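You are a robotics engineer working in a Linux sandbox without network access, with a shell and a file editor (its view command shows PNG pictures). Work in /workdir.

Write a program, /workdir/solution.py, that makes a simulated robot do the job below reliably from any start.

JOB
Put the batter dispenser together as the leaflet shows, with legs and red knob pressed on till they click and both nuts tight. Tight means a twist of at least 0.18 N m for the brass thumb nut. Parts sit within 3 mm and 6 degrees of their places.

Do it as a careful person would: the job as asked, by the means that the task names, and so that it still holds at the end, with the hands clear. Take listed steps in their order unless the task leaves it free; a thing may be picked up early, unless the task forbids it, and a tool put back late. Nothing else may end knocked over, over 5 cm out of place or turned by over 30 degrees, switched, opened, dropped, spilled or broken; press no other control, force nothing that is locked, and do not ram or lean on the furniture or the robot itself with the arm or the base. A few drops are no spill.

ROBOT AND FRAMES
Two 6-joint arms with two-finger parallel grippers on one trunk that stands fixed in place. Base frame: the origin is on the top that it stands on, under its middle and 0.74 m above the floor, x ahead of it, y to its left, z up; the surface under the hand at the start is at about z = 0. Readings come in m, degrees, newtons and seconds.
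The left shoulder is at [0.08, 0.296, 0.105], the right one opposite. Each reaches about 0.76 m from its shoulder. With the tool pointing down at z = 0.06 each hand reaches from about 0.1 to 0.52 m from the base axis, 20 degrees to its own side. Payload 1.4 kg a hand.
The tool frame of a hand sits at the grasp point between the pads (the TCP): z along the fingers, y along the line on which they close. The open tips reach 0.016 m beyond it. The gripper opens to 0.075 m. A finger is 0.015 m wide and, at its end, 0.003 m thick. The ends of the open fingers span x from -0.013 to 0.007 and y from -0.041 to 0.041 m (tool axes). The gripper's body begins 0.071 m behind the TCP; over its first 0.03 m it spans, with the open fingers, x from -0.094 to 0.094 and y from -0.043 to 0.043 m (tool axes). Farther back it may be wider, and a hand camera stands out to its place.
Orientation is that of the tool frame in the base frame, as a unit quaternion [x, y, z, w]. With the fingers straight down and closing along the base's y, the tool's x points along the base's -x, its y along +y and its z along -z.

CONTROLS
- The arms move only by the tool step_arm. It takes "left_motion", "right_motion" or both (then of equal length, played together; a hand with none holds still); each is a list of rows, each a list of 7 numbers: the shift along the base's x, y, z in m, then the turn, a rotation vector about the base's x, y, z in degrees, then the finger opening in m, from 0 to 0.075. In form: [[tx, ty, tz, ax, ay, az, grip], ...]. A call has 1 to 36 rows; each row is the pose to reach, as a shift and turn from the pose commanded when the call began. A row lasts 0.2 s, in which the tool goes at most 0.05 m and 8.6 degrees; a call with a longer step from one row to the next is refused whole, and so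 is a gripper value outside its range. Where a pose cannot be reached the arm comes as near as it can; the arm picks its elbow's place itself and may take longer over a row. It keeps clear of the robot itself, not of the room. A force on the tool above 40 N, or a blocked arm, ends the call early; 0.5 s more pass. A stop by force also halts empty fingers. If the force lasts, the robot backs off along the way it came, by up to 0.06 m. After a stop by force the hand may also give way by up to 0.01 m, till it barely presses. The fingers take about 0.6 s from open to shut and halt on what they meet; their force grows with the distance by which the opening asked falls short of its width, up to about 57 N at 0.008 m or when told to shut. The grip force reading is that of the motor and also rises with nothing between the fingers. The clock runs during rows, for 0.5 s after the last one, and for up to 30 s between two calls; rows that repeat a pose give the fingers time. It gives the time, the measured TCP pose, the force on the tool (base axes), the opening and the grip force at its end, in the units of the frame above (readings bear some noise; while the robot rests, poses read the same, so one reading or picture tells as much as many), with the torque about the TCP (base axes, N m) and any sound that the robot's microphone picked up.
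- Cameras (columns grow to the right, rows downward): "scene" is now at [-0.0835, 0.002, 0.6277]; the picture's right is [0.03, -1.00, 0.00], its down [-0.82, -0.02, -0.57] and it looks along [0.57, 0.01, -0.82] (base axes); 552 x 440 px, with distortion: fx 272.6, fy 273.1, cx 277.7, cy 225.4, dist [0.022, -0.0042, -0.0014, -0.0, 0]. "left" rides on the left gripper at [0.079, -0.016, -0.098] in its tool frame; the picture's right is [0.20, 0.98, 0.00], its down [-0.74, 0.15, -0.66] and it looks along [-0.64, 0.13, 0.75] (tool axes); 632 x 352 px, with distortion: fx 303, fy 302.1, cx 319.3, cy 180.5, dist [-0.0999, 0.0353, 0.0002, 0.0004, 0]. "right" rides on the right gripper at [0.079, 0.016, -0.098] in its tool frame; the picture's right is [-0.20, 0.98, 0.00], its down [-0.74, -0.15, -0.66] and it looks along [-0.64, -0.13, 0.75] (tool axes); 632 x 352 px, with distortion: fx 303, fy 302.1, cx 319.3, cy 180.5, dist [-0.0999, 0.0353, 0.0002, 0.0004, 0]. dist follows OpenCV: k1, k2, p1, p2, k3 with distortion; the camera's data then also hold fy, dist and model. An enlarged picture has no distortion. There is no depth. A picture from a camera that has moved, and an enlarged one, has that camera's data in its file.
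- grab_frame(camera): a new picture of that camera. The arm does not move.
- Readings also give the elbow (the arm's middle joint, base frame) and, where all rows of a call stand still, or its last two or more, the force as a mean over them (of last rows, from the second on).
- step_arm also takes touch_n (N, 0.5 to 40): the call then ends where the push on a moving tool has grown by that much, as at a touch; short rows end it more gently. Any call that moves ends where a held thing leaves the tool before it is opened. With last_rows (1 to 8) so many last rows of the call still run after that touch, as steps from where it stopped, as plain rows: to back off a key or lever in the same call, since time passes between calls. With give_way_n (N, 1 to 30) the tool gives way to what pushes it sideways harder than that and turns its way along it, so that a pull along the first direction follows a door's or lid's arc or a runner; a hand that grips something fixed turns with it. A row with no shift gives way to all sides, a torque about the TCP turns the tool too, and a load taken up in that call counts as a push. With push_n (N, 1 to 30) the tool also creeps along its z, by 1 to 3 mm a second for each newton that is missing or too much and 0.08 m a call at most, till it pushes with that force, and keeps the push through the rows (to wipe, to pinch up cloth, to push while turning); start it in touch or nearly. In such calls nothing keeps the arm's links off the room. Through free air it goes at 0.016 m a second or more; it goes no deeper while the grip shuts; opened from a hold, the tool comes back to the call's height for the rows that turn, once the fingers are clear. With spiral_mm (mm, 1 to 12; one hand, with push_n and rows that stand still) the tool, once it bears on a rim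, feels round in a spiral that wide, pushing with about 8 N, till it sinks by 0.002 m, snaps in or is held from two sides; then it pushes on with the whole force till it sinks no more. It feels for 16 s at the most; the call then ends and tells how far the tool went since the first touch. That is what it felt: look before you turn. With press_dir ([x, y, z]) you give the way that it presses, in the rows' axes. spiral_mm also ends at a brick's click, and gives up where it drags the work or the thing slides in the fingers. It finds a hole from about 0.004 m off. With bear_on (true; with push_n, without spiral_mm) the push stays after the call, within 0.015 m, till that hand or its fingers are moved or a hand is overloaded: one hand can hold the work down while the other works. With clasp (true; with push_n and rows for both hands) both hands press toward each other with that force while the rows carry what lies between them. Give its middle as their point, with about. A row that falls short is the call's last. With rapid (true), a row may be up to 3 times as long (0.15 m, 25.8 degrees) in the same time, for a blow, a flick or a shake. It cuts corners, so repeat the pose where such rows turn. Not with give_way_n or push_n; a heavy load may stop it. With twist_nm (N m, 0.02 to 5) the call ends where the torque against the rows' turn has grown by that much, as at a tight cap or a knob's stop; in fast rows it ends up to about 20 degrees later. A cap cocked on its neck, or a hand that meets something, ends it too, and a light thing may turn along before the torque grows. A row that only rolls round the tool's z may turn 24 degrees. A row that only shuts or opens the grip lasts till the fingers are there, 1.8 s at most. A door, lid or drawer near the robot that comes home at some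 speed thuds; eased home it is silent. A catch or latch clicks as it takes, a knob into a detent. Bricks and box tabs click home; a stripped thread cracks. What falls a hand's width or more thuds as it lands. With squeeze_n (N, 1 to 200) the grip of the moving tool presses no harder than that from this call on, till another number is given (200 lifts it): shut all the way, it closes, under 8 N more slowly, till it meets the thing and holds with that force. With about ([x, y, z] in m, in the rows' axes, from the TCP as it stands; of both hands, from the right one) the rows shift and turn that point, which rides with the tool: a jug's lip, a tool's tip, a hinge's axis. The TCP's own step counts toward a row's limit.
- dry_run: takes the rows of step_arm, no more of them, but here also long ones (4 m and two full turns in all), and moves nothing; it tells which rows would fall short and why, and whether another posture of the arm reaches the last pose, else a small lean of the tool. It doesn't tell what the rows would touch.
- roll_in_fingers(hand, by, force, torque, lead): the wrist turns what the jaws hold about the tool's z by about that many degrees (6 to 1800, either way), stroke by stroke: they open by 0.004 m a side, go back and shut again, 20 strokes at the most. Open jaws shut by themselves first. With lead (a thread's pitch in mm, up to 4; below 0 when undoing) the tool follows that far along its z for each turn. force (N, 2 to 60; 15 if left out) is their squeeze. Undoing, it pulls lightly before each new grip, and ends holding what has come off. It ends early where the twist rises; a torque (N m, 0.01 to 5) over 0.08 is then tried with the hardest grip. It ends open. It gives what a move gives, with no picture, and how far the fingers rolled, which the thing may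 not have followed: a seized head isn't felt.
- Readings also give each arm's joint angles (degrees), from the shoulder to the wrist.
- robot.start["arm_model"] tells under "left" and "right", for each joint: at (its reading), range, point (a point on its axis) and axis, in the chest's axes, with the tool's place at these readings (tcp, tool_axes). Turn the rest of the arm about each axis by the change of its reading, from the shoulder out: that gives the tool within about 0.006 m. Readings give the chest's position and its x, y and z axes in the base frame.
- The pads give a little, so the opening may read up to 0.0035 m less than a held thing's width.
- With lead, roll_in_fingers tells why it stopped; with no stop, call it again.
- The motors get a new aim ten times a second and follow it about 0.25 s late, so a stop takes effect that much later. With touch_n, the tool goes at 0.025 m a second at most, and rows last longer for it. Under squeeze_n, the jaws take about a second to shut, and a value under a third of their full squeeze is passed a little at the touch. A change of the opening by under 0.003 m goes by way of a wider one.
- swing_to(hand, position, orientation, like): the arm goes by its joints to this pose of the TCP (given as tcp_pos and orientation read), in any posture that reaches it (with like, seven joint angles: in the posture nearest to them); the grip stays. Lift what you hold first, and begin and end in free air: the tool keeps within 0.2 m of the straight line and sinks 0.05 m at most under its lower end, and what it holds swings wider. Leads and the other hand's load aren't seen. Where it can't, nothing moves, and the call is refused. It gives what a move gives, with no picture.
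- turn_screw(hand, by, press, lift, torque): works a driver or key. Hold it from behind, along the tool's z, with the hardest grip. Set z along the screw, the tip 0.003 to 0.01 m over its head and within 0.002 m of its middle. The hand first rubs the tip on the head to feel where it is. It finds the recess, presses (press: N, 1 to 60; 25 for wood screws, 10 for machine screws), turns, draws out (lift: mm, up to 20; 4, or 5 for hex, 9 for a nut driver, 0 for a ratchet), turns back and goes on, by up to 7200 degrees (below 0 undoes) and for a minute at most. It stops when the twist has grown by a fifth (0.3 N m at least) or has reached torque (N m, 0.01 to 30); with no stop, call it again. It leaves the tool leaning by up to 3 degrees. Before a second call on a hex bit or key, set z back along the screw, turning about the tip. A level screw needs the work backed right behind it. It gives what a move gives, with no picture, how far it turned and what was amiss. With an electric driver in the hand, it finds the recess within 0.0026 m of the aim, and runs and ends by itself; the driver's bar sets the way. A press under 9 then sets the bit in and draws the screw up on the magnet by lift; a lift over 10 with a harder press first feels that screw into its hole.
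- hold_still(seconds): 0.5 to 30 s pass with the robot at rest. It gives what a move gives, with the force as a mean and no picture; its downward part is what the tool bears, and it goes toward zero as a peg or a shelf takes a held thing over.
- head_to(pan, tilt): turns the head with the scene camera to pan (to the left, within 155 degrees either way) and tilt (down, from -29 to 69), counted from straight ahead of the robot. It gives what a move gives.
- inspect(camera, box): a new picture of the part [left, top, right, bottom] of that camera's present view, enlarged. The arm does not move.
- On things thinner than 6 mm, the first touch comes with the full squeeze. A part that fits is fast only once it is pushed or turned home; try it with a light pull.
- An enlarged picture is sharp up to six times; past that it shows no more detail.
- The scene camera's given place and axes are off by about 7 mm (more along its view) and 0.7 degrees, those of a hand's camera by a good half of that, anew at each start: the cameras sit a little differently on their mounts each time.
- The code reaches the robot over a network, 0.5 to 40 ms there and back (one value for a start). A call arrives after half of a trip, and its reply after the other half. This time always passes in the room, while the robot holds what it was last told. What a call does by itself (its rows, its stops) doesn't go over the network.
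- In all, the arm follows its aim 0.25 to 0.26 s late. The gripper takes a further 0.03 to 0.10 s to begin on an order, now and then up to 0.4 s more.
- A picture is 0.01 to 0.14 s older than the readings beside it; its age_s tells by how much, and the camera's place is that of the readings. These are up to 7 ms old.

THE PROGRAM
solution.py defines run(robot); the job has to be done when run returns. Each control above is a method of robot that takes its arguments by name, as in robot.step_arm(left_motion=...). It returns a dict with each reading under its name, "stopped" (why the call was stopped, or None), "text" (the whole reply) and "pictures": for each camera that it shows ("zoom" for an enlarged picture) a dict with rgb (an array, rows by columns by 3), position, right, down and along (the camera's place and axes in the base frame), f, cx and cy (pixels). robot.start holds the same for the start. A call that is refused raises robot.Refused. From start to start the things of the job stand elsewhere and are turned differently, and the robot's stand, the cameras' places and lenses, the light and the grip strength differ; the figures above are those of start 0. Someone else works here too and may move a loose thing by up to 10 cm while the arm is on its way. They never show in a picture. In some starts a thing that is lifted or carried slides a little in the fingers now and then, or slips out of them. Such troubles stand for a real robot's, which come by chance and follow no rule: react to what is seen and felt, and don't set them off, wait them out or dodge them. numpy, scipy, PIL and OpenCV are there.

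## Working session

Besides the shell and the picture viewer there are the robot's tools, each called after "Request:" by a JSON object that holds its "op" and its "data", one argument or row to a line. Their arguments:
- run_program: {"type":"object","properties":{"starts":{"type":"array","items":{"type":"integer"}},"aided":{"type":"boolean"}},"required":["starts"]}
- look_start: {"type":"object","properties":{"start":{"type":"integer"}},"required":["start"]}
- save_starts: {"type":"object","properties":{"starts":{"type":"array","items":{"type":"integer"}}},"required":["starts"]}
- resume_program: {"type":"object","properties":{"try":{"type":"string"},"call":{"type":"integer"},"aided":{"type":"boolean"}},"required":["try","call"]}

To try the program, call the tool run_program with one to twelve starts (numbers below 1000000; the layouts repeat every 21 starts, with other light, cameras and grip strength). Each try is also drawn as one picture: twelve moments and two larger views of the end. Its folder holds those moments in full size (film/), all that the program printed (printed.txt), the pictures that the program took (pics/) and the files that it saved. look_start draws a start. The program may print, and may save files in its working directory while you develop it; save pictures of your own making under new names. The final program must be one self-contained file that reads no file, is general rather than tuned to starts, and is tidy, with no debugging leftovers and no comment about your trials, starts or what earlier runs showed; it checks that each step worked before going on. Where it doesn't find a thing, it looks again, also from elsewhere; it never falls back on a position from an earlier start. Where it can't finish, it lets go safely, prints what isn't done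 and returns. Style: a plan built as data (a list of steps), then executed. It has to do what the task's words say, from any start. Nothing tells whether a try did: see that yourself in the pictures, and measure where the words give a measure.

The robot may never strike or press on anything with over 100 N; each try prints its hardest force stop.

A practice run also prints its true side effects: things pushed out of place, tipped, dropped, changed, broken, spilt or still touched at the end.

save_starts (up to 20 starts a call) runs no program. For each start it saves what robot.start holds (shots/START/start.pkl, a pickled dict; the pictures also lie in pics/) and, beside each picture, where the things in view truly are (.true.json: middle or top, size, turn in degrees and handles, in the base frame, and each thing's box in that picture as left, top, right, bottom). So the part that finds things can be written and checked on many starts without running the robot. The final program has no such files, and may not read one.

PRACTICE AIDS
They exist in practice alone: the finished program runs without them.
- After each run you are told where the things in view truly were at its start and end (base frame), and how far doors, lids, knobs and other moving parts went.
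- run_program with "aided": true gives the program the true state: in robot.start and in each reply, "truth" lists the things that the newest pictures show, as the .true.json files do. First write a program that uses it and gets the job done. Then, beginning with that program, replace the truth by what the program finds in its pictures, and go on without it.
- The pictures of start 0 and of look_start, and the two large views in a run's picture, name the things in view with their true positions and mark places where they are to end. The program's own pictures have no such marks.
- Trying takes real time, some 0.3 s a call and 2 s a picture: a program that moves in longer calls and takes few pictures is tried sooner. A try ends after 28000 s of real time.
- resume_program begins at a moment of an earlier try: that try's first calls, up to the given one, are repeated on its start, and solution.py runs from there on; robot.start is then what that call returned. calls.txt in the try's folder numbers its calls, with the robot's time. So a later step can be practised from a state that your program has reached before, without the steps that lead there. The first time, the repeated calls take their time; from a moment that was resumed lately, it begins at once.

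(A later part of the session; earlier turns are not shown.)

```bash
cd /workdir && cat src/90_plan.py
```

```text
# ---------------------------------------------------------------- the job

# Where the parts belong, in the base's frame (millimetres, and a turn).
PLACES = {
    "base": [(0, 0, 0, 0)], "cup": [(0, 0, 10.4, 0)], "leg": [(*s, 12, 0) for s in SOCKETS],
    "ring": [(0, 0, 129.3, 0)], "funnel": [(0, 0, 66.3, 0)], "plunger": [(0, 0, 71.6, 0)],
    "bar": [(0, 0, 181.3, 90)], "nut": [(*s, 191.4 + THREAD / MM, 0) for s in STUDS], "knob": [(0, 0, 209.6, 0)],
}
# How a part is set in: what it sits on, the heights over its place at which it meets that and from
# which it is lowered, the things to aim by, the width and height of the view that shows them, how
# many millimetres beyond its place the soft arm aims, push by push, and whether it clicks.
Seat = namedtuple("Seat", "on entries drop anchors width lift pushes clicks")
LIGHT, FIRM = (2, 8), (3, 10)
SEATS = {
    "cup": Seat("base", (0.005,), 0.03, ("base",), 0.17, 0.005, LIGHT, False),
    "leg": Seat("base", (0.012,), 0.038, ("base", "cup"), 0.15, 0.022, FIRM, True),
    "ring": Seat("base", (0.012,), 0.035, ("base", "cup", "leg"), 0.24, -0.018, LIGHT, False),
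    "funnel": Seat("ring", (0.015,), 0.085, ("ring",), 0.22, 0.085, LIGHT, False),
    "plunger": Seat("funnel", (0.018,), 0.125, ("funnel",), 0.2, 0.11, LIGHT, False),
    "bar": Seat("funnel", (0.038, 0.023), 0.056, ("funnel", "plunger"), 0.17, 0.018, LIGHT, False),
    "nut": Seat("funnel", (0.0057,), 0.026, ("funnel", "plunger", "bar"), 0.1, -0.002, (1,), False),
    "knob": Seat("plunger", (0.01,), 0.03, ("funnel", "plunger", "bar", "nut"), 0.14, 0.0, FIRM, True),
}
STANDS = {
    "funnel": Seat("rest", (0.015,), 0.09, ("rest",), 0.22, 0.085, LIGHT, False),
    "leg": Seat("block", (0.012,), 0.038, ("block",), 0.25, 0.012, LIGHT, False),
    "plunger": Seat("block", (0.018,), 0.042, ("block",), 0.25, 0.018, LIGHT, False),
}
# Poses on a stand in which a part can be left for a while; small parts can be gripped more aslant from there.
PERCHES = {"funnel": turned(pose(), range(0, 360, 15)), "leg": LEGS_IN_BLOCK, "plunger": [PLUNGER_IN_BLOCK],
           **dict.fromkeys(("nut", "knob"), [pose([x, 0, 0.022]) for x in (-0.048, 0, 0.048)])}
FREE_SPOTS = list(product(np.arange(0.14, 0.56, 0.05), np.arange(-0.24, 0.25, 0.06)))
MEETINGS = [pose(p, rz(yaw)) for p in product((0.24, 0.32, 0.4), (-0.16, -0.08, 0, 0.08, 0.16), (0.13, 0.19, 0.25))
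            for yaw in (70, 90, 110)]
GOOD_HOLD = 0.3


def places(kind):
    return [pose(np.array(p[:3]) * MM, rz(p[3])) for p in PLACES[kind]]


def upright(T):
    return pose(T[:3, 3], rz(heading(T[:3, 0])))


class Job:
    def __init__(self, robot):
        self.rig = Rig(robot)
        self.table = Table(self.rig)
        self.survey = Survey(self.table)
        self.noted = set()

    def count(self, what):
        """How many there are by now of what a step of the plan brings about."""
        if what == "calibrated arm":
            return sum(bool(arm.records) for arm in self.rig.arms)
        if what == "tight nut":
            return sum(nut.tight for nut in self.table.all("nut", True))
        return len(self.table.all(what, True)) + (what in self.noted)

    def holder(self):
        return next((arm for arm in self.rig.arms if arm.held), None)

    def know(self, *kinds):
        """Makes sure that the base and a loose thing of each of the kinds are where the table has them."""
        def lacking():
            return self.survey.missing(["base"]) + [k for k in kinds if not self.loose(k)]

        for arm in self.rig.arms:
            arm.local = pose()
        self.survey.glance()
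        if lacking():
            self.survey.update(["base", *kinds])
        if lacking():
            raise Setback(f"can't find the {lacking()[0]}")

    def loose(self, kind):
        return [t for t in self.table.all(kind, False) if t.sure]

    def goals(self, kind):
        """The places that are still open for a part; of a leg's, the one farthest from the block."""
        table, on = self.table, SEATS[kind].on
        under = table.all(on, True)[0].T @ inv(places(on)[0])
        goals = [upright(under @ T) for T in places(kind)]
        goals = [g for g in goals if all(norm(g[:3, 3] - t.T[:3, 3]) > 0.03 for t in table.all(kind, True))]
        if kind == "leg":
            start = shoulder(np.sign(table.all("block")[0].T[1, 3]))
            return [max(goals, key=lambda g: norm(g[:3, 3] - start))]
        return goals

    def built(self):
        """The dispenser as it will stand, up to the plunger."""
        base = self.table.all("base")[0].T
        return [Thing(kind, base @ T, True) for kind in ("leg", "ring", "funnel", "plunger") for T in places(kind)]

    def roomy(self, thing, poses, others):
        """The poses, at most 30, in which a part has most room."""
        points = np.array([apply(T, skin(thing.kind)) for T in poses])
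        room = gaps(np.pad(points, ((0, 0), (0, 0), (0, 1))), others + FEET).min(1)
        order = np.argsort(-room - self.table.random.uniform(0, 0.01, len(room)))
        return [poses[i] for i in order if room[i] > 0.02][:30]

    def spots(self, thing):
        """Poses in which a part can be left for a while, on the table and on its stand."""
        table, found = self.table, []
        if thing.kind not in STANDS:
            yaws = (0,) if thing.kind in ROUND_PARTS else (0, 45, 90, 135)
            others = table.solids([thing]) + [s for t in self.built() for s in t.solids()]
            found += self.roomy(thing, [pose([x, y, 0], rz(yaw)) for x, y in FREE_SPOTS for yaw in yaws], others)
        for stand in table.all(RIDES_ON.get(thing.kind, "block")) if thing.kind in PERCHES else ():
            found += self.roomy(thing, [stand.T @ T for T in PERCHES[thing.kind]], table.solids([thing, stand]))
        return found

    @contextmanager
    def foreseeing(self):
        """For the time being, the table holds the dispenser as it will stand."""
        now, built = self.table.things, self.built()
        self.table.things = [t for t in now if all(t.kind != part.kind for part in built)] + built
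        try:
            yield
        finally:
            self.table.things = now

    def hold_for(self, thing, start, goal=None, drop=None):
        sites = [Site(start, HANDLING[thing.kind].lift)]
        if goal is not None:
            sites.append(Site(goal, drop or SEATS[thing.kind].drop))
        return best_hold(self.table, thing, sites, self.rig.arms)

    def choose(self, kind):
        """The part, hold and goal that serve best for the next part of a kind."""
        options = [(thing, self.hold_for(thing, thing.T, goal), goal)
                   for goal in self.goals(kind) for thing in self.loose(kind)]
        return max(options, key=lambda o: o[1].merit)

    def reachable(self, arm, poses, drop):
        """The one of some poses, turned as suits best, to which the part can be taken as it is held."""
        turns = HANDLING[arm.held.kind].turns
        merits = np.array([rate(self.table, arm, arm.held, Site(T, drop), [inv(arm.grip)], turns)[0] for T in poses])
        if len(poses) and merits.max() > 0:
            i, j = np.unravel_index(merits.argmax(), merits.shape)
            return poses[i] @ pose(R=rz(turns[j]))
        return None

    def fetch(self, thing, hold):
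        table, arm = self.table, hold.arm
        grasp = pose(R=rz(hold.turns[0])) @ hold.grasp
        table.park(self.rig.other(arm))
        hover(table, arm, thing, grasp)
        self.survey.glance()
        close_in(table, arm, thing, grasp)
        grip(table, arm, thing, grasp)
        arm.shift(raised(arm.tool(), HANDLING[thing.kind].lift + 0.006))

    def views(self, cameras, goal, seat):
        anchors = [t for kind in seat.anchors for t in self.table.all(kind, kind not in RIDES_ON.values())]
        return anchored(self.table, cameras, anchors, goal[:3, 3] + UP * seat.lift, seat.width)

    def watch(self, arm, goal, seat, poses):
        """Posts the other arm beside a goal; returns a function that takes anchored views of the goal."""
        watcher = post_watcher(self.table, arm, goal[:3, 3] + UP * (seat.lift + 0.006), poses)
        return lambda: self.views([*watcher, arm, self.rig.head], goal, seat)

    def set_in(self, arm, goal, seat):
        """Carries the held part to its goal, sets it in by sight, and measures where it has come to rest."""
        table, thing, end = self.table, arm.held, goal @ inv(arm.grip)
        table.reach(arm, raised(end, seat.drop))
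        look = self.watch(arm, goal, seat, [arm.tool(), end, end @ BACK_OFF])
        try:
            for _ in range(4):
                if insert(table, arm, goal, seat, look):
                    break
                withdraw(arm, goal, seat.entries[0] + 0.016)
            else:
                raise Setback(f"the {thing.kind} doesn't go home")
        except Setback:
            withdraw(arm, goal, seat.drop)
            raise
        release(arm)
        thing.T, thing.fitted = goal, seat is SEATS[thing.kind]
        found = goal if seat.clicks else find_standing(table, thing, look())
        if found is None:
            thing.fitted = thing.sure = False
            raise Setback(f"the {thing.kind} has not stayed in its place")
        if misplaced(found, goal, 1.5):
            thing.T, thing.fitted = found, False
            raise Setback(f"the {thing.kind} doesn't sit right")
        if thing.kind in ("cup", "ring", "funnel"):
            thing.T = found

    def set_aside(self, arm, spots=None):
        """Leaves the held part on its stand or on the table."""
        thing, stand = arm.held, STANDS.get(arm.held.kind)
        if stand:
            self.know(stand.on)
        spot = self.reachable(arm, spots or self.spots(thing), stand.drop if stand else 0.025)
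        if spot is None:
            raise Setback(f"no room to put the {thing.kind} down")
        if stand:
            self.set_in(arm, spot, stand)
            self.table.miss(thing)
        else:
            self.table.reach(arm, raised(spot, 0.025) @ inv(arm.grip))
            lay_down(arm, spot)

    def put_by(self, thing, onward):
        """Moves a part to a spot that suits what comes next, as rated by `onward`; tells whether there is one."""
        lift, options = HANDLING[thing.kind].lift, []
        for spot in self.spots(thing):
            merit = onward(spot)
            if merit > 0:
                hold = self.hold_for(thing, thing.T, spot, lift)
                options.append((min(hold.merit, merit), hold, spot))
                if options[-1][0] > 0.6:
                    break
        merit, hold, spot = max(options, key=lambda o: o[0], default=(0, None, None))
        if merit > 0:
            self.fetch(thing, hold)
            if thing.kind in STANDS:
                spot = min(self.spots(thing), key=lambda T: norm(T - spot), default=spot)
            self.set_aside(hold.arm, [spot])
        return merit > 0

    def turn_over(self, thing):
        """Gives a fallen part a quarter turn toward standing upright."""
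        hold = self.hold_for(thing, thing.T)
        if not hold.arm:
            raise Setback(f"no way to take the {thing.kind}")
        self.fetch(thing, hold)
        spots = [T for spot in self.spots(thing)[:10] for T in turned(spot, range(0, 360, 45))]
        self.set_aside(hold.arm, [T @ FALLEN[thing.kind].tipped for T in spots])
        thing.sure = False

    def hand_over(self, bar, goal):
        """Gets the bar into a hand that leans farther than it could over the table, by way of the other hand."""
        table, end = self.table, Site(goal, SEATS["bar"].drop)
        taker = best_hold(table, bar, [end], self.rig.arms, TAKING).arm or self.rig.arms[0]
        giver = self.rig.other(taker)

        def giving(*poses):
            return best_hold(table, bar, [Site(T, 0.02) for T in poses], [giver], GIVING)

        def taking(T):
            return best_hold(table, bar, [Site(T, 0.02), end], [taker], TAKING)

        meeting = max(self.roomy(bar, MEETINGS, table.solids([bar])),
                      key=lambda T: min(giving(T).merit, taking(T).merit))
        if taking(meeting).arm and giving(bar.T, meeting).merit < GOOD_HOLD:
            self.put_by(bar, lambda T: giving(T, meeting).merit)
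        hold = giving(bar.T, meeting)
        if not hold.arm or not taking(meeting).arm:
            raise Setback("no way to carry the bar")
        self.fetch(bar, hold)
        table.reach(giver, meeting @ pose(R=rz(hold.turns[1])) @ hold.grasp)
        hold = taking(giver.tool() @ giver.grip)
        if not hold.arm:
            raise Setback("no way to take the bar over")
        take_over(table, giver, hold)
        table.park(giver)

    def recover(self):
        """After a setback, notes what has left the fingers and frees an arm that has fallen short."""
        for arm in self.rig.arms:
            if arm.held and not holds(arm, arm.held.kind):
                self.table.lose(arm)
            if arm.balked:
                with suppress(*TROUBLE):
                    arm.retreat()

    def give_up(self):
        """Puts down what is held and takes the hands away, as far as that can be done."""
        for way in (self.set_aside, self.set_aside, lambda arm: lay_down(arm, None)):
            with suppress(*TROUBLE):
                self.recover()
                if self.holder():
                    way(self.holder())
        for arm in self.rig.arms:
            with suppress(*TROUBLE):
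                self.table.park(arm)

    # ---- the steps of the plan

    def get_ready(self, _):
        if not self.table.things:
            for arm in self.rig.arms:
                rise(arm)
        self.survey.update(["base"])
        self.know()
        for arm in self.rig.arms:
            if not arm.records:
                calibrate(self.table, arm)

    def make_room(self, what):
        """Moves small parts that could not be taken up once the dispenser stands beside them."""
        if self.holder():
            self.set_aside(self.holder())
        for kind in ("bar", "nut", "knob"):
            self.know()
            if self.survey.missing([kind]):
                self.survey.update([kind])
            for thing in self.loose(kind):
                def later(T):
                    with self.foreseeing():
                        return self.hold_for(thing, T).merit

                if later(thing.T) < min(0.8, self.hold_for(thing, thing.T).merit - 0.2):
                    self.put_by(thing, later)
        self.noted.add(what)

    def fit(self, kind):
        """Fetches a part, by way of a spot where it is gripped anew if need be, and sets it in."""
        if not self.holder():
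            self.know(kind)
            for thing in self.loose(kind):
                if thing.kind in FALLEN:
                    return self.turn_over(thing)
            thing, hold, goal = self.choose(kind)
            if hold.merit < GOOD_HOLD and self.put_by(thing, lambda T: self.hold_for(thing, T, goal).merit):
                self.know(kind)
                thing, hold, goal = self.choose(kind)
            if hold.merit < GOOD_HOLD and kind == "bar":
                self.hand_over(thing, goal)
            elif hold.arm:
                self.fetch(thing, hold)
            else:
                raise Setback(f"no way to carry the {kind}")
        arm = self.holder()
        self.know()
        goal = self.reachable(arm, self.goals(kind), SEATS[kind].drop) if arm.held.kind == kind else None
        if goal is None:
            self.set_aside(arm)
            raise Setback(f"the {kind} has to be gripped anew")
        self.set_in(arm, goal, SEATS[kind])

    def tighten(self, _):
        """Screws down the nut that sits loose on its stud, and checks that it has come down on the bar."""
        table = self.table
        self.know()
        nut = next(t for t in table.all("nut", True) if not t.tight)
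        nut.T, top = pose(nut.T[:3, 3]), table.all("bar")[0].T[2, 3] + 0.01
        arm, grasp, swing = widest_swing(table, nut, pose(np.r_[nut.T[:2, 3], top]))
        table.park(self.rig.other(arm))
        hover(table, arm, nut, grasp)
        if find_standing(table, nut, self.views([arm, self.rig.head], nut.T, SEATS["nut"])) is None:
            nut.fitted = nut.sure = False
            raise Setback("the nut has left its stud")
        close_in(table, arm, nut, grasp)
        try:
            screw_down(table, arm, nut, grasp, swing)
        finally:
            let_go(arm, "nut")
        seated = pose(np.r_[nut.T[:2, 3], top])
        nut.T = raised(seated, 1.5 * MM)
        found = find_standing(table, nut, self.watch(arm, nut.T, SEATS["nut"], [arm.tool()])())
        if found is None or misplaced(found, seated, 0.8):
            nut.T[2, 3] = (nut.T if found is None else found)[2, 3]
            raise Setback("the nut has not come down on the bar")
        nut.T, nut.tight = seated, True

    def stand_back(self, what):
        for arm in self.rig.arms:
            self.table.park(arm)
        self.noted.add(what)


# A step is done once there are `count` of `what`.
Step = namedtuple("Step", "title action what count")
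PLAN = [
    Step("find the base and calibrate the arms", Job.get_ready, "calibrated arm", 2),
    Step("set the cup into its seat", Job.fit, "cup", 1),
    Step("clear the room round the base", Job.make_room, "room", 1),
    *[Step(f"press in leg {n}", Job.fit, "leg", n) for n in (1, 2, 3)],
    Step("lay the ring on the legs", Job.fit, "ring", 1),
    Step("hang the funnel in the ring", Job.fit, "funnel", 1),
    Step("stand the plunger in the funnel", Job.fit, "plunger", 1),
    Step("lay the bar over plunger and studs", Job.fit, "bar", 1),
    Step("set nut 1 on its stud", Job.fit, "nut", 1),
    Step("tighten nut 1", Job.tighten, "tight nut", 1),
    Step("set nut 2 on its stud", Job.fit, "nut", 2),
    Step("tighten nut 2", Job.tighten, "tight nut", 2),
    Step("press on the knob", Job.fit, "knob", 1),
    Step("take the hands away", Job.stand_back, "hands clear", 1),
]
ATTEMPTS = 10


def run(robot):
    """Takes the first step that is not done, again and again; after a setback it looks and tries anew."""
    job, attempts = Job(robot), Counter()
    while left := [step for step in PLAN if job.count(step.what) < step.count]:
        step = left[0]
        attempts[step] += 1
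        if attempts[step] > ATTEMPTS:
            job.give_up()
            print("Not done:", "; ".join(step.title for step in left))
            return
        try:
            step.action(job, step.what)
        except TROUBLE as setback:
            print(f"{step.title}: {setback}")
            job.recover()
    print("The dispenser is assembled.")
```

```bash
cd /workdir && cat src/80_skills.py; cat dev/tknob2.py dev/drop.py dev/e9.py
```

```text
# ---------------------------------------------------------------- taking and leaving parts

ROUND_PARTS = ("cup", "leg", "plunger", "nut", "nut on its head", "knob")
VIEW_WIDTH = {"cup": 0.09, "leg": 0.2, "ring": 0.16, "funnel": 0.2, "plunger": 0.2, "bar": 0.13, "nut": 0.05,
              "knob": 0.05}
ROCKING = [(5, 0), (8, 0), (5, -6), (5, 6), (6, -12), (6, 12), (12, 0)]  # newtons, degrees


def spot(table, arm, thing, point, mm):
    """Finds a thing with the hand's camera, some `mm` from where it is thought to be."""
    view = arm.look(point, VIEW_WIDTH[thing.part] + 4 * mm * MM)
    group = [thing] if thing.fitted else table.group(thing)
    solids = [s.moved(inv(thing.T)) for t in group for s in t.solids()]
    round_, first = len(group) == 1 and thing.kind in ROUND_PARTS, mm > 5
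    leaning, turn = thing.kind == "funnel" and lean(thing.T) > 0.1, min(mm / 2, 5)
    cover = doubt(mm, turn) if leaning else doubt((mm, mm, min(0.6 * mm, 6)), (0.5, 0.5, 0.1 if round_ else turn))
    guesses = turned(thing.T, (0, -8, 8, -16, 16) if first and thing.kind not in ROUND_PARTS else (0,))
    blockers = table.blockers(arm, group)
    sight = view.locate(solids, guesses, cover, 3 * mm * MM, blockers, 5)
    seen = sight.score > (0.47 if mm > 10 else FAINT)
    if first and thing.kind == "ring":
        sight = view.best_turn(solids, sight, cover, blockers)
        seen = sight.score > FOUND and abs(between(thing.T, sight.T)[5]) < 25
    if seen:
        free = [1, 1, 0, leaning, leaning, 1]
        level = thing.T if thing.fitted else shifted(thing.T, between(thing.T, sight.T) * free)
        arm.local, move = level @ inv(sight.T) @ arm.local, level @ inv(thing.T)
        for t in group:
            t.T = move @ t.T
    return seen


def check_lie(table, arm, thing):
    """Makes sure from near by that a part lies in the way that it seemed to."""
    view = arm.look(thing.T[:3, 3], VIEW_WIDTH[thing.part] + 0.02)
    cover, blockers = doubt((5, 5, 3), (0.5, 0.5, 5)), table.blockers(arm, [thing])
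    kind, sight = find_lying(view, thing.part, thing.T, cover, 0.015, blockers)
    if sight and kind != thing.kind:
        thing.kind, thing.T = kind, view.floor(sight.T, thing.T[2, 3])
        raise Setback(f"that is a {kind}")


def holds(arm, kind):
    width = arm.value("gripper_width")
    return abs(width - HANDLING[kind].width) < 0.004 and width > 0.0012


def backed(T, distance):
    return T @ pose(-distance * UP)


def hover(table, arm, thing, grasp):
    """Takes the open hand to where it has a grasp straight ahead."""
    arm.opening, far = HANDLING[thing.kind].opening, 0.045
    while far < 0.13:
        q = arm.solve(backed(thing.T @ grasp, far + 0.015))
        if slack(q) < 5 or table.clearance(arm, [q], arm.opening, [thing])[0][0] < 0.012:
            break
        far += 0.015
    table.reach(arm, backed(thing.T @ grasp, far))


def close_in(table, arm, thing, grasp, passed=False):
    """Brings the open fingers round a thing by sight. Of a rod, little may show from afar; of a bar
    that is `passed` end on, little from near."""
    needed = (1, 2) if thing.kind in ("leg", "plunger") else (0,) if passed else (0, 1, 2)
    stages = (((7, 10, 18), (0.04,)), ((5,), (0.02, 0.008)), ((2,), (0.003, 0)), ((1.5,), ()))
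    for stage, (spreads, backs) in enumerate(stages):
        seen = thing.sure and any(spot(table, arm, thing, (thing.T @ grasp)[:3, 3], mm) for mm in spreads)
        if not thing.sure or stage in needed and not seen:
            if stage == 2 and not thing.fitted:
                arm.barred.append(arm.q())  # the fingers may have pushed it on this way in
            raise table.miss(thing)
        for back in backs:
            arm.shift(backed(thing.T @ grasp, back))
        if stage == 0 and thing.strayed and thing.part in TOPPLING and not (passed or thing.fitted):
            check_lie(table, arm, thing)
    arm.settle(thing.T @ grasp)


def grip(table, arm, thing, grasp):
    arm.jaws(0.0)
    if not holds(arm, thing.kind):
        let_go(arm, thing.kind)
        raise table.miss(thing)
    off = untwist(inv(arm.tool()) @ thing.T @ grasp)
    thing.taken_at, arm.held, arm.grip = thing.T, thing, twist(off * [1, 0, 1, 0, 1, 0]) @ inv(grasp)


def take_over(table, giver, hold):
    """Takes a part out of the other hand."""
    thing, grasp = giver.held, pose(R=rz(hold.turns[0])) @ hold.grasp
    thing.T, giver.held = giver.tool() @ giver.grip, None
    try:
        hover(table, hold.arm, thing, grasp)
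        close_in(table, hold.arm, thing, grasp, passed=True)
        grip(table, hold.arm, thing, grasp)
    except Setback:
        giver.held, thing.sure = thing, True
        table.park(hold.arm)
        raise
    let_go(giver, thing.kind)


def let_go(arm, kind):
    arm.jaws(HANDLING[kind].opening)
    arm.held = None
    arm.shift(arm.tool() @ BACK_OFF)


def release(arm):
    arm.held.T = arm.tool() @ arm.grip
    let_go(arm, arm.held.kind)


def height(arm, goal):
    return (arm.tool() @ arm.grip)[2, 3] - goal[2, 3]


def line_up(table, arm, goal, entry, look):
    """Brings the held part down until it is about to enter its place, measuring on the way."""
    for clear in ((0.02, 0.012, 0.008), (0.004, 0.002)):
        if height(arm, goal) < entry + 0.012 and clear[-1] > 0.005:
            continue
        if not measure(table, arm, look()):
            raise Setback(f"the {arm.held.kind} is not seen in the hand")
        for gap in clear:
            if height(arm, goal) > entry + gap or gap < 0.01:
                arm.shift(raised(goal, entry + gap) @ inv(arm.grip))
    for _ in range(3):
        off = between(arm.tool() @ arm.grip, goal)
        if norm(off[:2]) > 0.8 * MM:
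            arm.shift(raised(goal, height(arm, goal)) @ inv(arm.grip))


def enter(arm, goal, entry):
    """Lowers the held part lightly into the mouth of its place. If it lands on the rim instead, it
    rubs round in growing circles. Tells whether it has dropped in."""
    low = raised(arm.aimed(), entry - 0.006 - height(arm, goal))
    arm.glide(low, 0.1)
    landed = arm.tool()
    for radius in (1.8 * MM, 3 * MM, 4.2 * MM):
        if height(arm, goal) < entry - 0.003:
            break
        circle = [pose(radius * rz(a)[:, 0]) @ low for a in range(0, 391, 30)] + [low] * 2
        arm.send([chain(arm.side, arm.solve(T))[3] for T in circle])
    found = between(landed, arm.tool())[:3] * [1, 1, 0]
    if norm(found) > MM:
        arm.glide(pose(found) @ low)
    return height(arm, goal) < entry - 0.003


def press(arm, goal, seat):
    """Lowers the held part home. While it has not come there, it is pressed harder and rocked about
    its foot, since it may sit askew in the fingers."""
    def home(within):
        return arm.rig.clicked() if seat.clicks else height(arm, goal) < within

    end, foot = raised(arm.aimed(), -height(arm, goal)), pose(goal[:3, 3])
    for beyond in seat.pushes:
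        if not home(1.2 * MM):
            arm.glide(raised(end, -beyond * MM), 0.1)
    for force, angle in ROCKING if seat.clicks else ():
        if not home(0) and height(arm, goal) > -0.005:
            arm.bear(shifted(foot, np.r_[0, 0, -0.003, angle * end[:3, 1]]) @ inv(foot) @ end, force)
    return home(3.5 * MM)


def relax(arm):
    """Takes the push off the tool."""
    arm.glide(arm.tool())


def withdraw(arm, goal, clear):
    """Lifts the held part straight up until it is `clear` over its goal."""
    relax(arm)
    arm.shift(raised(arm.tool(), max(clear - height(arm, goal), 0)))


def lay_down(arm, spot):
    """Lowers the held part until the table bears it, at a spot or just as it hangs, and lets go."""
    thing, T = arm.held, arm.tool() @ arm.grip
    if spot is None:
        spot = raised(T, -apply(T, skin(thing.kind))[:, 2].min())
    arm.glide(shifted(arm.aimed(), between(arm.tool(), raised(spot, -0.012) @ inv(arm.grip))), 0.1)
    relax(arm)
    release(arm)
    thing.T = pose(thing.T[:3, 3] * [1, 1, 0] + spot[2, 3] * UP, align(thing.T[:3, 2], spot[:3, 2]) @ thing.T[:3, :3])


def misplaced(T, goal, margin):
    """Whether a part lies farther from its goal than `margin` times 3 mm or 6 degrees."""
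    return norm(between(goal, T)[:3]) > margin * 3 * MM or lean(inv(goal) @ T) > margin * 6


def insert(table, arm, goal, seat, look):
    """Tries once to bring the held part home; tells whether it is there."""
    arm.rig.heard = ""
    for entry in seat.entries:
        line_up(table, arm, goal, entry, look)
        if not enter(arm, goal, entry):
            return False
    if not press(arm, goal, seat):
        return False
    relax(arm)
    if not seat.clicks:
        measure(table, arm, look())
    return seat.clicks or height(arm, goal) < 2.5 * MM and not misplaced(arm.held.T, goal, 2)


# ---------------------------------------------------------------- screwing a nut down

TIGHT = 0.3
THREAD = 6.2 * MM
MOST_TURNS = 10


def widest_swing(table, nut, seated):
    """The arm and grasp that can turn a nut farthest in one stroke, and the angle of that stroke."""
    options, grasps = [], HANDLING["nut"].grasps
    for arm in table.rig.arms:
        turns = heading(nut.T[:3, 3] - shoulder(arm.side)) + np.arange(90, -91, -6)
        ratings = [rate(table, arm, nut, Site(T, 0.004), grasps, turns) for T in (nut.T, seated)]
        for grasp, merits in zip(grasps, np.min(ratings, axis=0)):
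            for run in np.split(np.arange(len(turns)), np.flatnonzero(merits < 0.3)):
                run = turns[run[merits[run] >= 0.3]]
                if len(run) > 4:
                    options.append((arm, pose(R=rz(run[0])) @ grasp, run[0] - run[-1], tilt_of(grasp)))
    if not options:
        raise Setback("no room to turn the nut")
    return max(options, key=lambda o: o[2] - 1.5 * abs(o[3] - 42))[:3]


def screw_down(table, arm, nut, grasp, swing):
    """Turns a nut stroke by stroke, the tilted hand swinging round its axis, until two strokes in a
    row meet the twist of a tight nut. The fingers stand open round the nut before and after."""
    axis, drift = arm.aimed() @ inv(grasp), np.zeros(3)

    def stroke(first, last, **options):
        """Gripping, the hand follows the nut down; open, it keeps well above the bar."""
        shares = np.linspace(first, last, 2 + int(20 * abs(last - first)))
        heights = np.full(len(shares), -MM) if options else 3 * MM * np.minimum(4 * shares, 1)
        poses = [pose(k * drift + z * UP) @ axis @ pose(R=rz(-k * swing)) @ grasp for k, z in zip(shares, heights)]
        return arm.follow([arm.solve(T) for T in poses], 0.8 if options else 1.0, **options)

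    def offset():
        between_pads = pose((arm.tool() @ inv(grasp))[:3, 3])
        view = arm.look(between_pads[:3, 3] + 0.006 * UP, 0.06)
        sight = view.locate(SHAPES["nut"], view.depths(between_pads, 0.005), doubt(3, 0.3), 0.01,
                            table.blockers(arm, [nut]), 5)
        if sight.score < FAINT:
            raise Setback("the nut is not between the fingers")
        return sight.T[:3, 3] - between_pads[:3, 3]

    stroke(0, 1)
    far = offset() + 3 * MM * UP
    stroke(1, 0)
    drift = far - offset()
    torques, tight = [], 0
    for _ in range(int(MOST_TURNS * 360 / swing)):
        off = offset()
        axis = pose(0.8 * off) @ axis
        if norm(off) > 1.2 * MM:
            stroke(0, 0)
        arm.jaws(0.0)
        if not holds(arm, "nut"):
            raise Setback("the fingers have missed the nut")
        stopped = stroke(0, 1, twist_nm=TIGHT)
        torques.append(arm.value("ft_torque")[2])
        tight = tight + 1 if stopped or torques[-1] - min(np.median(torques), 0.15) > TIGHT else 0
        share, now = 1, arm.aimed() @ inv(grasp)
        if stopped:
            share = np.clip(-wrap(heading((inv(axis) @ now)[:3, 0])) / swing, 0, 1)
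            axis = pose(now[:3, 3] - share * drift + MM * UP, axis[:3, :3])
        arm.jaws(HANDLING["nut"].opening)
        if tight == 2:
            return
        stroke(share, 0)
    raise Setback("the nut doesn't get tight")


from tknob import *
ims=[]
for name,v,s,B,tilt in sorted(knobviews(),key=lambda x:-x[4])[:14]:
    cover=doubt((5,5,3),(.5,.5,5)); out=[]
    for kind in ('knob','knob on its head','knob on its side'):
        g=find_turned(v,SHAPES[kind],turned(s.T,ROUND if 'side' in kind else (0,)),cover,.015,B)
        out.append((v.evidence(SHAPES[kind],g.T,B),g.score,kind,g) if g else (0,0,kind,None))
    print(name,tilt,[(round(o[0]),round(float(o[1]),2)) for o in out],flush=True)
    e,sc,kind,g=max(out,key=lambda o:o[0])
    uv=v.pixel(apply(inv(v.T)@s.T,[0,0,.012])).astype(int); im=cv2.copyMakeBorder(draw(v,[(SHAPES[kind],g.T)],B),200,200,200,200,0)[uv[1]+90:uv[1]+310,uv[0]+90:uv[0]+310].copy()
    cv2.putText(im,f'{tilt} {kind[-4:]} {sc:.2f}',(3,16),0,.55,(0,255,255),1); ims.append(im)
mont(ims,7)
_fl = core.find_leaning
def fl(view, point, blockers):
    t = time.time(); T = _fl(view, point, blockers); name, _ = snap(view, SHAPES['funnel'], pose(point) if T is None else T, blockers, f'LEAN {T is not None}')
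    log('   lean', name, *((f1(apply(T, [.044, 0, .07]) * 1e3, 0), round(lean(T)), round(heading(T[:3, 0]))) if T is not None else ()), f'{time.time() - t:.0f}s', 'TRUE', DEV.get('ft'))
    pickle.dump((cv2.imencode('.png', view.rgb)[1], view.T, view.f, view.centre, point, blockers, DEV.get('ft')), open(f"ov/{DEV['n']:03d}.lean", 'wb'))
    return T
core.find_leaning = fl
NAME = dict(funnel='batter funnel', knob='red plunger knob', cup='drip cup')
def truth_of(job, kind):
    for pan in (0, -35, 35):
        job.rig.head.turn(pan); t = [x for x in job.rig.state.get('truth') or [] if x['name'] == NAME[kind]]
        if t: return t[0]['centre'], t[0].get('tilt', 0), t[0]['yaw']
def drop(job, arm, kind, goal, rows):
    table = job.table; q = arm.solve(goal)
    if slack(q) < 0: q = parked(arm)
    arm.aim = arm.read; send = arm.send
    def cut(poses, **k):
        poses = poses[:rows]; return send(poses, [0.0] * (len(poses) - 3) + [min(OPEN, HANDLING[kind].opening + 0.01)] * 3)
    arm.send = cut
    try: arm.follow(table.route(arm, q), 0.7)
    finally: del arm.send
    T = arm.tool() @ arm.grip; log('DROPPED', kind, f1(T[:3, 3] * 1e3, 0), round(lean(T)))
    job.rig.call('hold_still', seconds=3.0); arm.jaws(0.0); job.recover()
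    DEV['ft'] = truth_of(job, kind); log('TRUTH', kind, DEV['ft'])
def fetch_drop(job, kind, rows):
    job.know(kind); thing = job.loose(kind)[0]
    goal = upright(job.table.all('base')[0].T @ places(kind)[0]); hold = job.hold_for(thing, thing.T, goal)
    if not hold.arm: hold = job.hold_for(thing, thing.T); hold = hold._replace(turns=hold.turns * 2)
    if not hold.arm: raise Setback("can't find a hold")
    job.fetch(thing, hold); drop(job, hold.arm, kind, raised(goal @ pose(R=rz(hold.turns[1])) @ hold.grasp, SEATS[kind].drop), rows)
_spot = core.spot
def spot_(table, arm, thing, point, mm):
    r = _spot(table, arm, thing, point, mm)
    if thing.part == 'knob' and mm == 7: log('KNOBVIEW', DEV['n'], DEV.get('ft'))
    return r
core.spot = spot_
Survey.search = lambda *a: None
def run(robot):
    job = Job(robot); table = job.table; play(job, 1); rng = np.random.default_rng(int(abs(table.all('base')[0].T[0, 3]) * 1e6))
    for kind, count in (('knob', 4), ('cup', 2), ('funnel', 1)):
        DEV['ft'] = None
        for n in range(count):
            try: fetch_drop(job, kind, int(rng.integers(6, 12))); print(kind, DEV['ft'] and DEV['ft'][1], end='; '); checkpoint(job, f'{kind}{n}')
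            except TROUBLE as e:
                print(kind, str(e)[:40], end='; '); job.recover()
                if "can't find" in str(e): break
            if kind == 'cup' and DEV['ft'] and DEV['ft'][1] > 20: break
    for k in range(3):
        try:
            if not job.holder():
                job.know('funnel'); thing = job.loose('funnel')[0]
                if len(table.group(thing)) > 1 and lean(thing.T) < .1: print('in rest', k); break
                if not job.put_by(thing, lambda T: 1): print('no hold'); return
            else: job.set_aside(job.holder())
        except TROUBLE as e:
            print(str(e)[:60], end='; '); job.recover()
            if "can't find" in str(e): return
```

```bash
cd /workdir && cat src/30_vision.py | sed -n 1,207p; cat dev/tknob.py
```

```text
# ---------------------------------------------------------------- fitting shapes to pictures

FAINT_EDGE = 0.012
Sight = namedtuple("Sight", "T score info")


def camera_pose(picture):
    u, _, vt = np.linalg.svd(np.array([picture["right"], picture["down"], picture["along"]]).T)
    return pose(picture["position"], u @ vt)


class View:
    """A picture without distortion, taken from camera pose T."""

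    def __init__(self, picture, T):
        self.rgb, self.T, self.f = picture["rgb"], T, picture["f"]
        self.centre = np.array([picture["cx"], picture["cy"]])
        self.size = np.array(self.rgb.shape[1::-1])
        light = np.log(cv2.GaussianBlur(self.rgb.astype(np.float32), (0, 0), 0.9) + 25)
        r, g, b = cv2.split(cv2.GaussianBlur(light, (0, 0), 0.8))
        planes = np.dstack([light @ np.float32([0.3, 0.5, 0.2]), 1.5 * (r - b), 1.5 * (r + b - 2 * g)])
        self.gx, self.gy = cv2.Sobel(planes, -1, 1, 0, scale=1 / 8), cv2.Sobel(planes, -1, 0, 1, scale=1 / 8)
        self.field = None

    def pixel(self, P):
        """Pixel of points given in the camera's frame."""
        return P[..., :2] / P[..., 2:] * self.f + self.centre

    def outline(self, solids, T, blockers=(), gap=5):
        """Edge points, in their own frame, that solids at pose T show in this view."""
        eye = apply(inv(T), self.T[:3, 3])
        step = max(gap * min(norm(eye - s.centre) for s in solids) / self.f, 0.4 * MM)
        e = joined([s.edges(eye, step) for s in solids if s.weight])
        P = apply(inv(self.T) @ T, e.point)
        uv = self.pixel(P)
        seen = (e.weight > 0) & (P[:, 2] > 0.02) & (uv > 3).all(1) & (uv < self.size - 4).all(1)
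        lifted = e.point + 0.2 * MM * e.outward
        for s in solids:
            seen[seen] = ~s.hides(lifted[seen], eye)
        lifted = apply(T, lifted)
        for s in blockers:
            seen[seen] = ~s.hides(lifted[seen], self.T[:3, 3])
        broadside = 2 * norm(np.cross(e.along, unit(e.point - eye)), axis=1)
        return Edges(*(a[seen] for a in e._replace(weight=e.weight * broadside.clip(0.05, 1))))

    def project(self, e, T):
        """Pixels of edge points, their outward normals, and how a twist of T moves them along those."""
        C = inv(self.T) @ T
        P = apply(C, e.point)
        uv = self.pixel(P)
        t = unit(self.pixel(apply(C, e.point + 1e-4 * e.along)) - uv)
        n = np.c_[t[:, 1], -t[:, 0]]
        n[((self.pixel(apply(C, e.point + 1e-4 * e.outward)) - uv) * n).sum(1) < 0] *= -1
        g = np.c_[n, -(n * P[:, :2]).sum(1) / P[:, 2]] * self.f / P[:, 2:] @ C[:3, :3]
        return uv, n, np.c_[g, np.cross(e.point, g)]

    def match(self, uv, n, dark, reach):
        """Offset along each normal to the likeliest edge, and how clear and sharp that edge is (0 to 1)."""
        k = np.arange(-reach - 3, reach + 3.01, 0.5)
        at = (uv[:, None] + k[:, None] * n[:, None]).astype(np.float32)
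        gx, gy = (cv2.remap(g, at[..., 0], at[..., 1], cv2.INTER_LINEAR) for g in (self.gx, self.gy))
        across, along = gx * n[:, None, :1] + gy * n[:, None, 1:], gy * n[:, None, :1] - gx * n[:, None, 1:]
        a, b = (across ** 2).sum(2), (along ** 2).sum(2)
        clear = np.clip((a - 3 * b) / (a + b + FAINT_EDGE ** 2), 0, 1)
        clear[dark[:, None] * across[..., 0] < 0] *= 0.1
        m = np.sqrt(a)
        beside = np.minimum(np.roll(m, 5, 1), np.roll(m, -5, 1))
        clear *= np.clip(1.8 * (1 - beside / (m + 1e-9)), 0, 1)
        peak = (m >= np.roll(m, 1, 1)) & (m > np.roll(m, -1, 1)) & (abs(k) <= reach + 0.5)
        merit = peak * clear * m ** 0.35 * np.exp(-0.5 * (k / reach) ** 2)
        i, j = np.arange(len(uv)), merit.argmax(1)
        left, middle, right = m[i, j - 1], m[i, j], m[i, j + 1]
        fine = np.clip(0.25 * (left - right) / (left - 2 * middle + right - 1e-9), -0.25, 0.25)
        return k[j] + fine, clear[i, j] * (merit.max(1) > 0)

    def slide(self, e, T, reach, count):
        """The best places for an outline that slides over the picture, as (merit, pose)."""
        if self.field is None:
            xx, yy, xy = (self.gx ** 2).sum(2), (self.gy ** 2).sum(2), (self.gx * self.gy).sum(2)
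            total = xx + yy + (1.5 * FAINT_EDGE) ** 2
            field = np.dstack([(xx - yy) / total, 2 * xy / total, self.gx[..., 0] / total ** 0.5,
                               self.gy[..., 0] / total ** 0.5])
            self.field = cv2.GaussianBlur(field, (0, 0), 1.5)[::2, ::2]
        uv, n, _ = self.project(e, T)
        c = apply(inv(self.T) @ T, e.point.mean(0))
        r = int(reach * self.f / c[2] / 2) + 1
        field = cv2.copyMakeBorder(self.field, r, r + 1, r, r + 1, cv2.BORDER_CONSTANT)
        wanted = np.c_[n[:, 0] ** 2 - n[:, 1] ** 2, 2 * n[:, 0] * n[:, 1], n * e.dark[:, None]]
        weight = e.weight / ((n @ n.T) ** 8 @ e.weight + 0.05 * e.weight.sum()) ** 0.7
        wanted *= (weight / (1 + 0.5 * e.dark) / weight.sum())[:, None]
        merit = np.zeros((2 * r + 1, 2 * r + 1), np.float32)
        for (u, v), w in zip(np.round(uv / 2).astype(int), wanted.astype(np.float32)):
            merit += field[v:v + 2 * r + 1, u:u + 2 * r + 1] @ w
        peaks = np.argwhere(merit >= cv2.dilate(merit, np.ones((7, 7), np.uint8)))
        for v, u in sorted(peaks, key=lambda p: -merit[p[0], p[1]])[:count]:
            to = c + np.array([u - r, v - r, 0]) * 2 * c[2] / self.f
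            yield merit[v, u], self.T @ pose(R=align(c, to)) @ inv(self.T) @ T

    def refine(self, solids, T, guess, cover, blockers=(), reaches=(6, 4, 3, 2, 2), gap=5):
        """Pulls the pose T onto the picture's edges, held by the prior (guess, cover).
        All edges may lie a little too far out or in; that bias is fitted along with the pose."""
        prior = np.linalg.inv(cover)
        for reach in reaches:
            e = self.outline(solids, T, blockers, gap)
            if len(e.point) < 12:
                return Sight(guess, 0.0, np.zeros((6, 6)))
            uv, n, J = self.project(e, T)
            d, clear = self.match(uv, n, e.dark, reach)
            slop = max(1.0, 0.2 * MM * self.f / norm(apply(T, e.point.mean(0)) - self.T[:3, 3]))
            left, off = d, untwist(inv(guess) @ T)
            for scale in (reach, reach / 2, reach / 4, reach / 4):
                w = clear * e.weight / (1 + (left / scale) ** 2) ** 2 / (4 * max(scale, 0.7) ** 2)
                share = w / (w.sum() + (0.4 * slop) ** -2)
                weighted = (J - share @ J) * w[:, None]
                info = weighted.T @ J
                x = np.linalg.solve(info + prior, weighted.T @ d - prior @ off)
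                left = d - J @ x - share @ (d - J @ x)
            T = T @ twist(x)
        return Sight(T, np.average(clear * np.exp(-0.5 * ((d - J @ x) / slop) ** 2), weights=e.weight), info)

    def shrunk(self, factor):
        rgb = cv2.resize(self.rgb, None, fx=1 / factor, fy=1 / factor, interpolation=cv2.INTER_AREA)
        cx, cy = (self.centre + 0.5) / factor - 0.5
        return View({"rgb": rgb, "f": self.f / factor, "cx": cx, "cy": cy}, self.T)

    def places(self, solids, guesses, reach, blockers, count):
        """The likeliest poses up to `reach` beside the guessed ones, each with its guess."""
        found = []
        for T in guesses:
            e = self.outline(solids, T, blockers, gap=3)
            if len(e.point) >= 12:
                found += [(merit, start, T) for merit, start in self.slide(e, T, reach, count)]
        return [place[1:] for place in sorted(found, key=lambda p: -p[0])[:count]]

    def locate(self, solids, guesses, cover, reach, blockers=(), tries=3):
        """Finds solids up to `reach` beside one of the guessed poses: first in a coarse picture,
        then in this one, where the best fit is shaken out of any false hold along its long edges."""
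        def best(view, starts, *settings):
            fits = [(view.refine(solids, T, guess, cover, blockers, *settings), guess) for T, guess in starts]
            return sorted(fits, key=lambda f: -merit_of(*f, cover))

        uv = self.project(self.outline(solids, guesses[0], blockers), guesses[0])[0]
        if len(uv) < 12:
            return Sight(guesses[0], 0.0, np.zeros((6, 6)))
        coarse = self.shrunk(np.clip(round(norm(uv - uv.mean(0), axis=1).max() / 70), 1, 3))
        rough = best(coarse, coarse.places(solids, guesses, reach, blockers, tries), (5, 3, 2), 3)
        sight, guess = best(self, [(s.T, T) for s, T in rough[:2]] + [(guesses[0], guesses[0])])[0]
        shaken = best(self, [(T, guess) for T, _ in self.places(solids, [sight.T], min(reach, 0.007), blockers, 3)])
        return max([sight] + [s for s, _ in shaken], key=lambda s: merit_of(s, guess, cover))

    def evidence(self, solids, T, blockers):
        """How much more of the solids' outline lies on edges than chance would have it."""
        e = self.outline(solids, T, blockers, gap=3)
        if len(e.point) < 12:
            return 0.0
        d, clear = self.match(*self.project(e, T)[:2], e.dark, 2)
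        return (clear * np.exp(-0.5 * (d / 1.5) ** 2) - 0.2) @ e.weight

    def best_turn(self, solids, sight, cover, blockers):
        """Tries a sight turned all round its axis, since what is nearly round fits fairly at any turn."""
        coarse, poses = self.shrunk(2), turned(sight.T, range(0, 360, 3))
        evidence = np.array([coarse.evidence(solids, T, blockers) for T in poses])
        peaks = np.flatnonzero((evidence >= np.roll(evidence, 1)) & (evidence >= np.roll(evidence, -1)))
        others = [self.refine(solids, poses[i], poses[i], cover, blockers)
                  for i in sorted(peaks, key=lambda i: -evidence[i])[:4]]
        return max([sight] + others, key=lambda s: self.evidence(solids, s.T, blockers) * (1.1 if s is sight else 1))

    def depths(self, T, step):
        """Pose T, and the same a step nearer to the camera and a step farther from it."""
        return [pose(k * step * unit(T[:3, 3] - self.T[:3, 3])) @ T for k in (0, -1, 1)]

    def floor(self, T, height=0.0):
        """Pose T stood upright and slid along the line of sight to the given height."""
        eye, ray = self.T[:3, 3], T[:3, 3] - self.T[:3, 3]
        return pose(eye + ray * (height - eye[2]) / ray[2], rz(heading(T[:3, 0])))


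def merit_of(sight, guess, cover):
    """A sight's score, less a share of its squared distance from the guess in standard deviations."""
    off = untwist(inv(guess) @ sight.T)
    return sight.score - 0.008 * off @ np.linalg.solve(cover, off)


def turned(T, angles):
    return [T @ pose(R=rz(a)) for a in angles]


def carried(cover, T):
    """A covariance given in frame T, as seen from the frame that T is given in."""
    return adjoint(T) @ cover @ adjoint(T).T


def blurred(info, cover):
    """Information that is left once noise of the given covariance is added."""
    return info @ np.linalg.inv(np.eye(6) + cover @ info)


def fuse(guess, cover, sights):
    """The pose that agrees best with a prior and with several sights."""
    terms = [Sight(guess, 1.0, np.linalg.inv(cover))] + list(sights)
    T = guess
    for _ in range(4):
        pull = sum(s.info @ untwist(inv(s.T) @ T) for s in terms)
        T = T @ twist(-np.linalg.solve(sum(s.info for s in terms), pull))
    return T


from drops import *
def knobviews():
    for d in sorted(glob.glob('/workdir/runs/047_start*')):
        for n,tr in re.findall(r'KNOBVIEW (\d+) (.*)',open(d+'/log.txt').read()):
            png,T,f,c,solids,guesses,cover,reach,B,tries,s=pickle.load(open(f'{d}/ov/{int(n):03d}.pkl','rb'))
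            tr=eval(tr); yield d.split('start')[1]+'-'+n,View(dict(rgb=cv2.imdecode(png,1),f=f,cx=c[0],cy=c[1]),T),s,B,(tr[1] if tr else 0)
if __name__=='__main__':
    ims=[]
    V=list(knobviews()); print(len(V))
    for name,v,s,B,tilt in [x for x in V if x[4]>0]+[x for x in V if x[4]==0][:8]:
        uv=v.pixel(apply(inv(v.T)@s.T,[0,0,.012])).astype(int); im=cv2.copyMakeBorder(draw(v,[]),200,200,200,200,0)[uv[1]+90:uv[1]+310,uv[0]+90:uv[0]+310].copy()
        cv2.putText(im,f'{name} {tilt} {s.score:.2f}',(3,16),0,.55,(0,255,255),1); ims.append(im)
    mont(ims,7)
```

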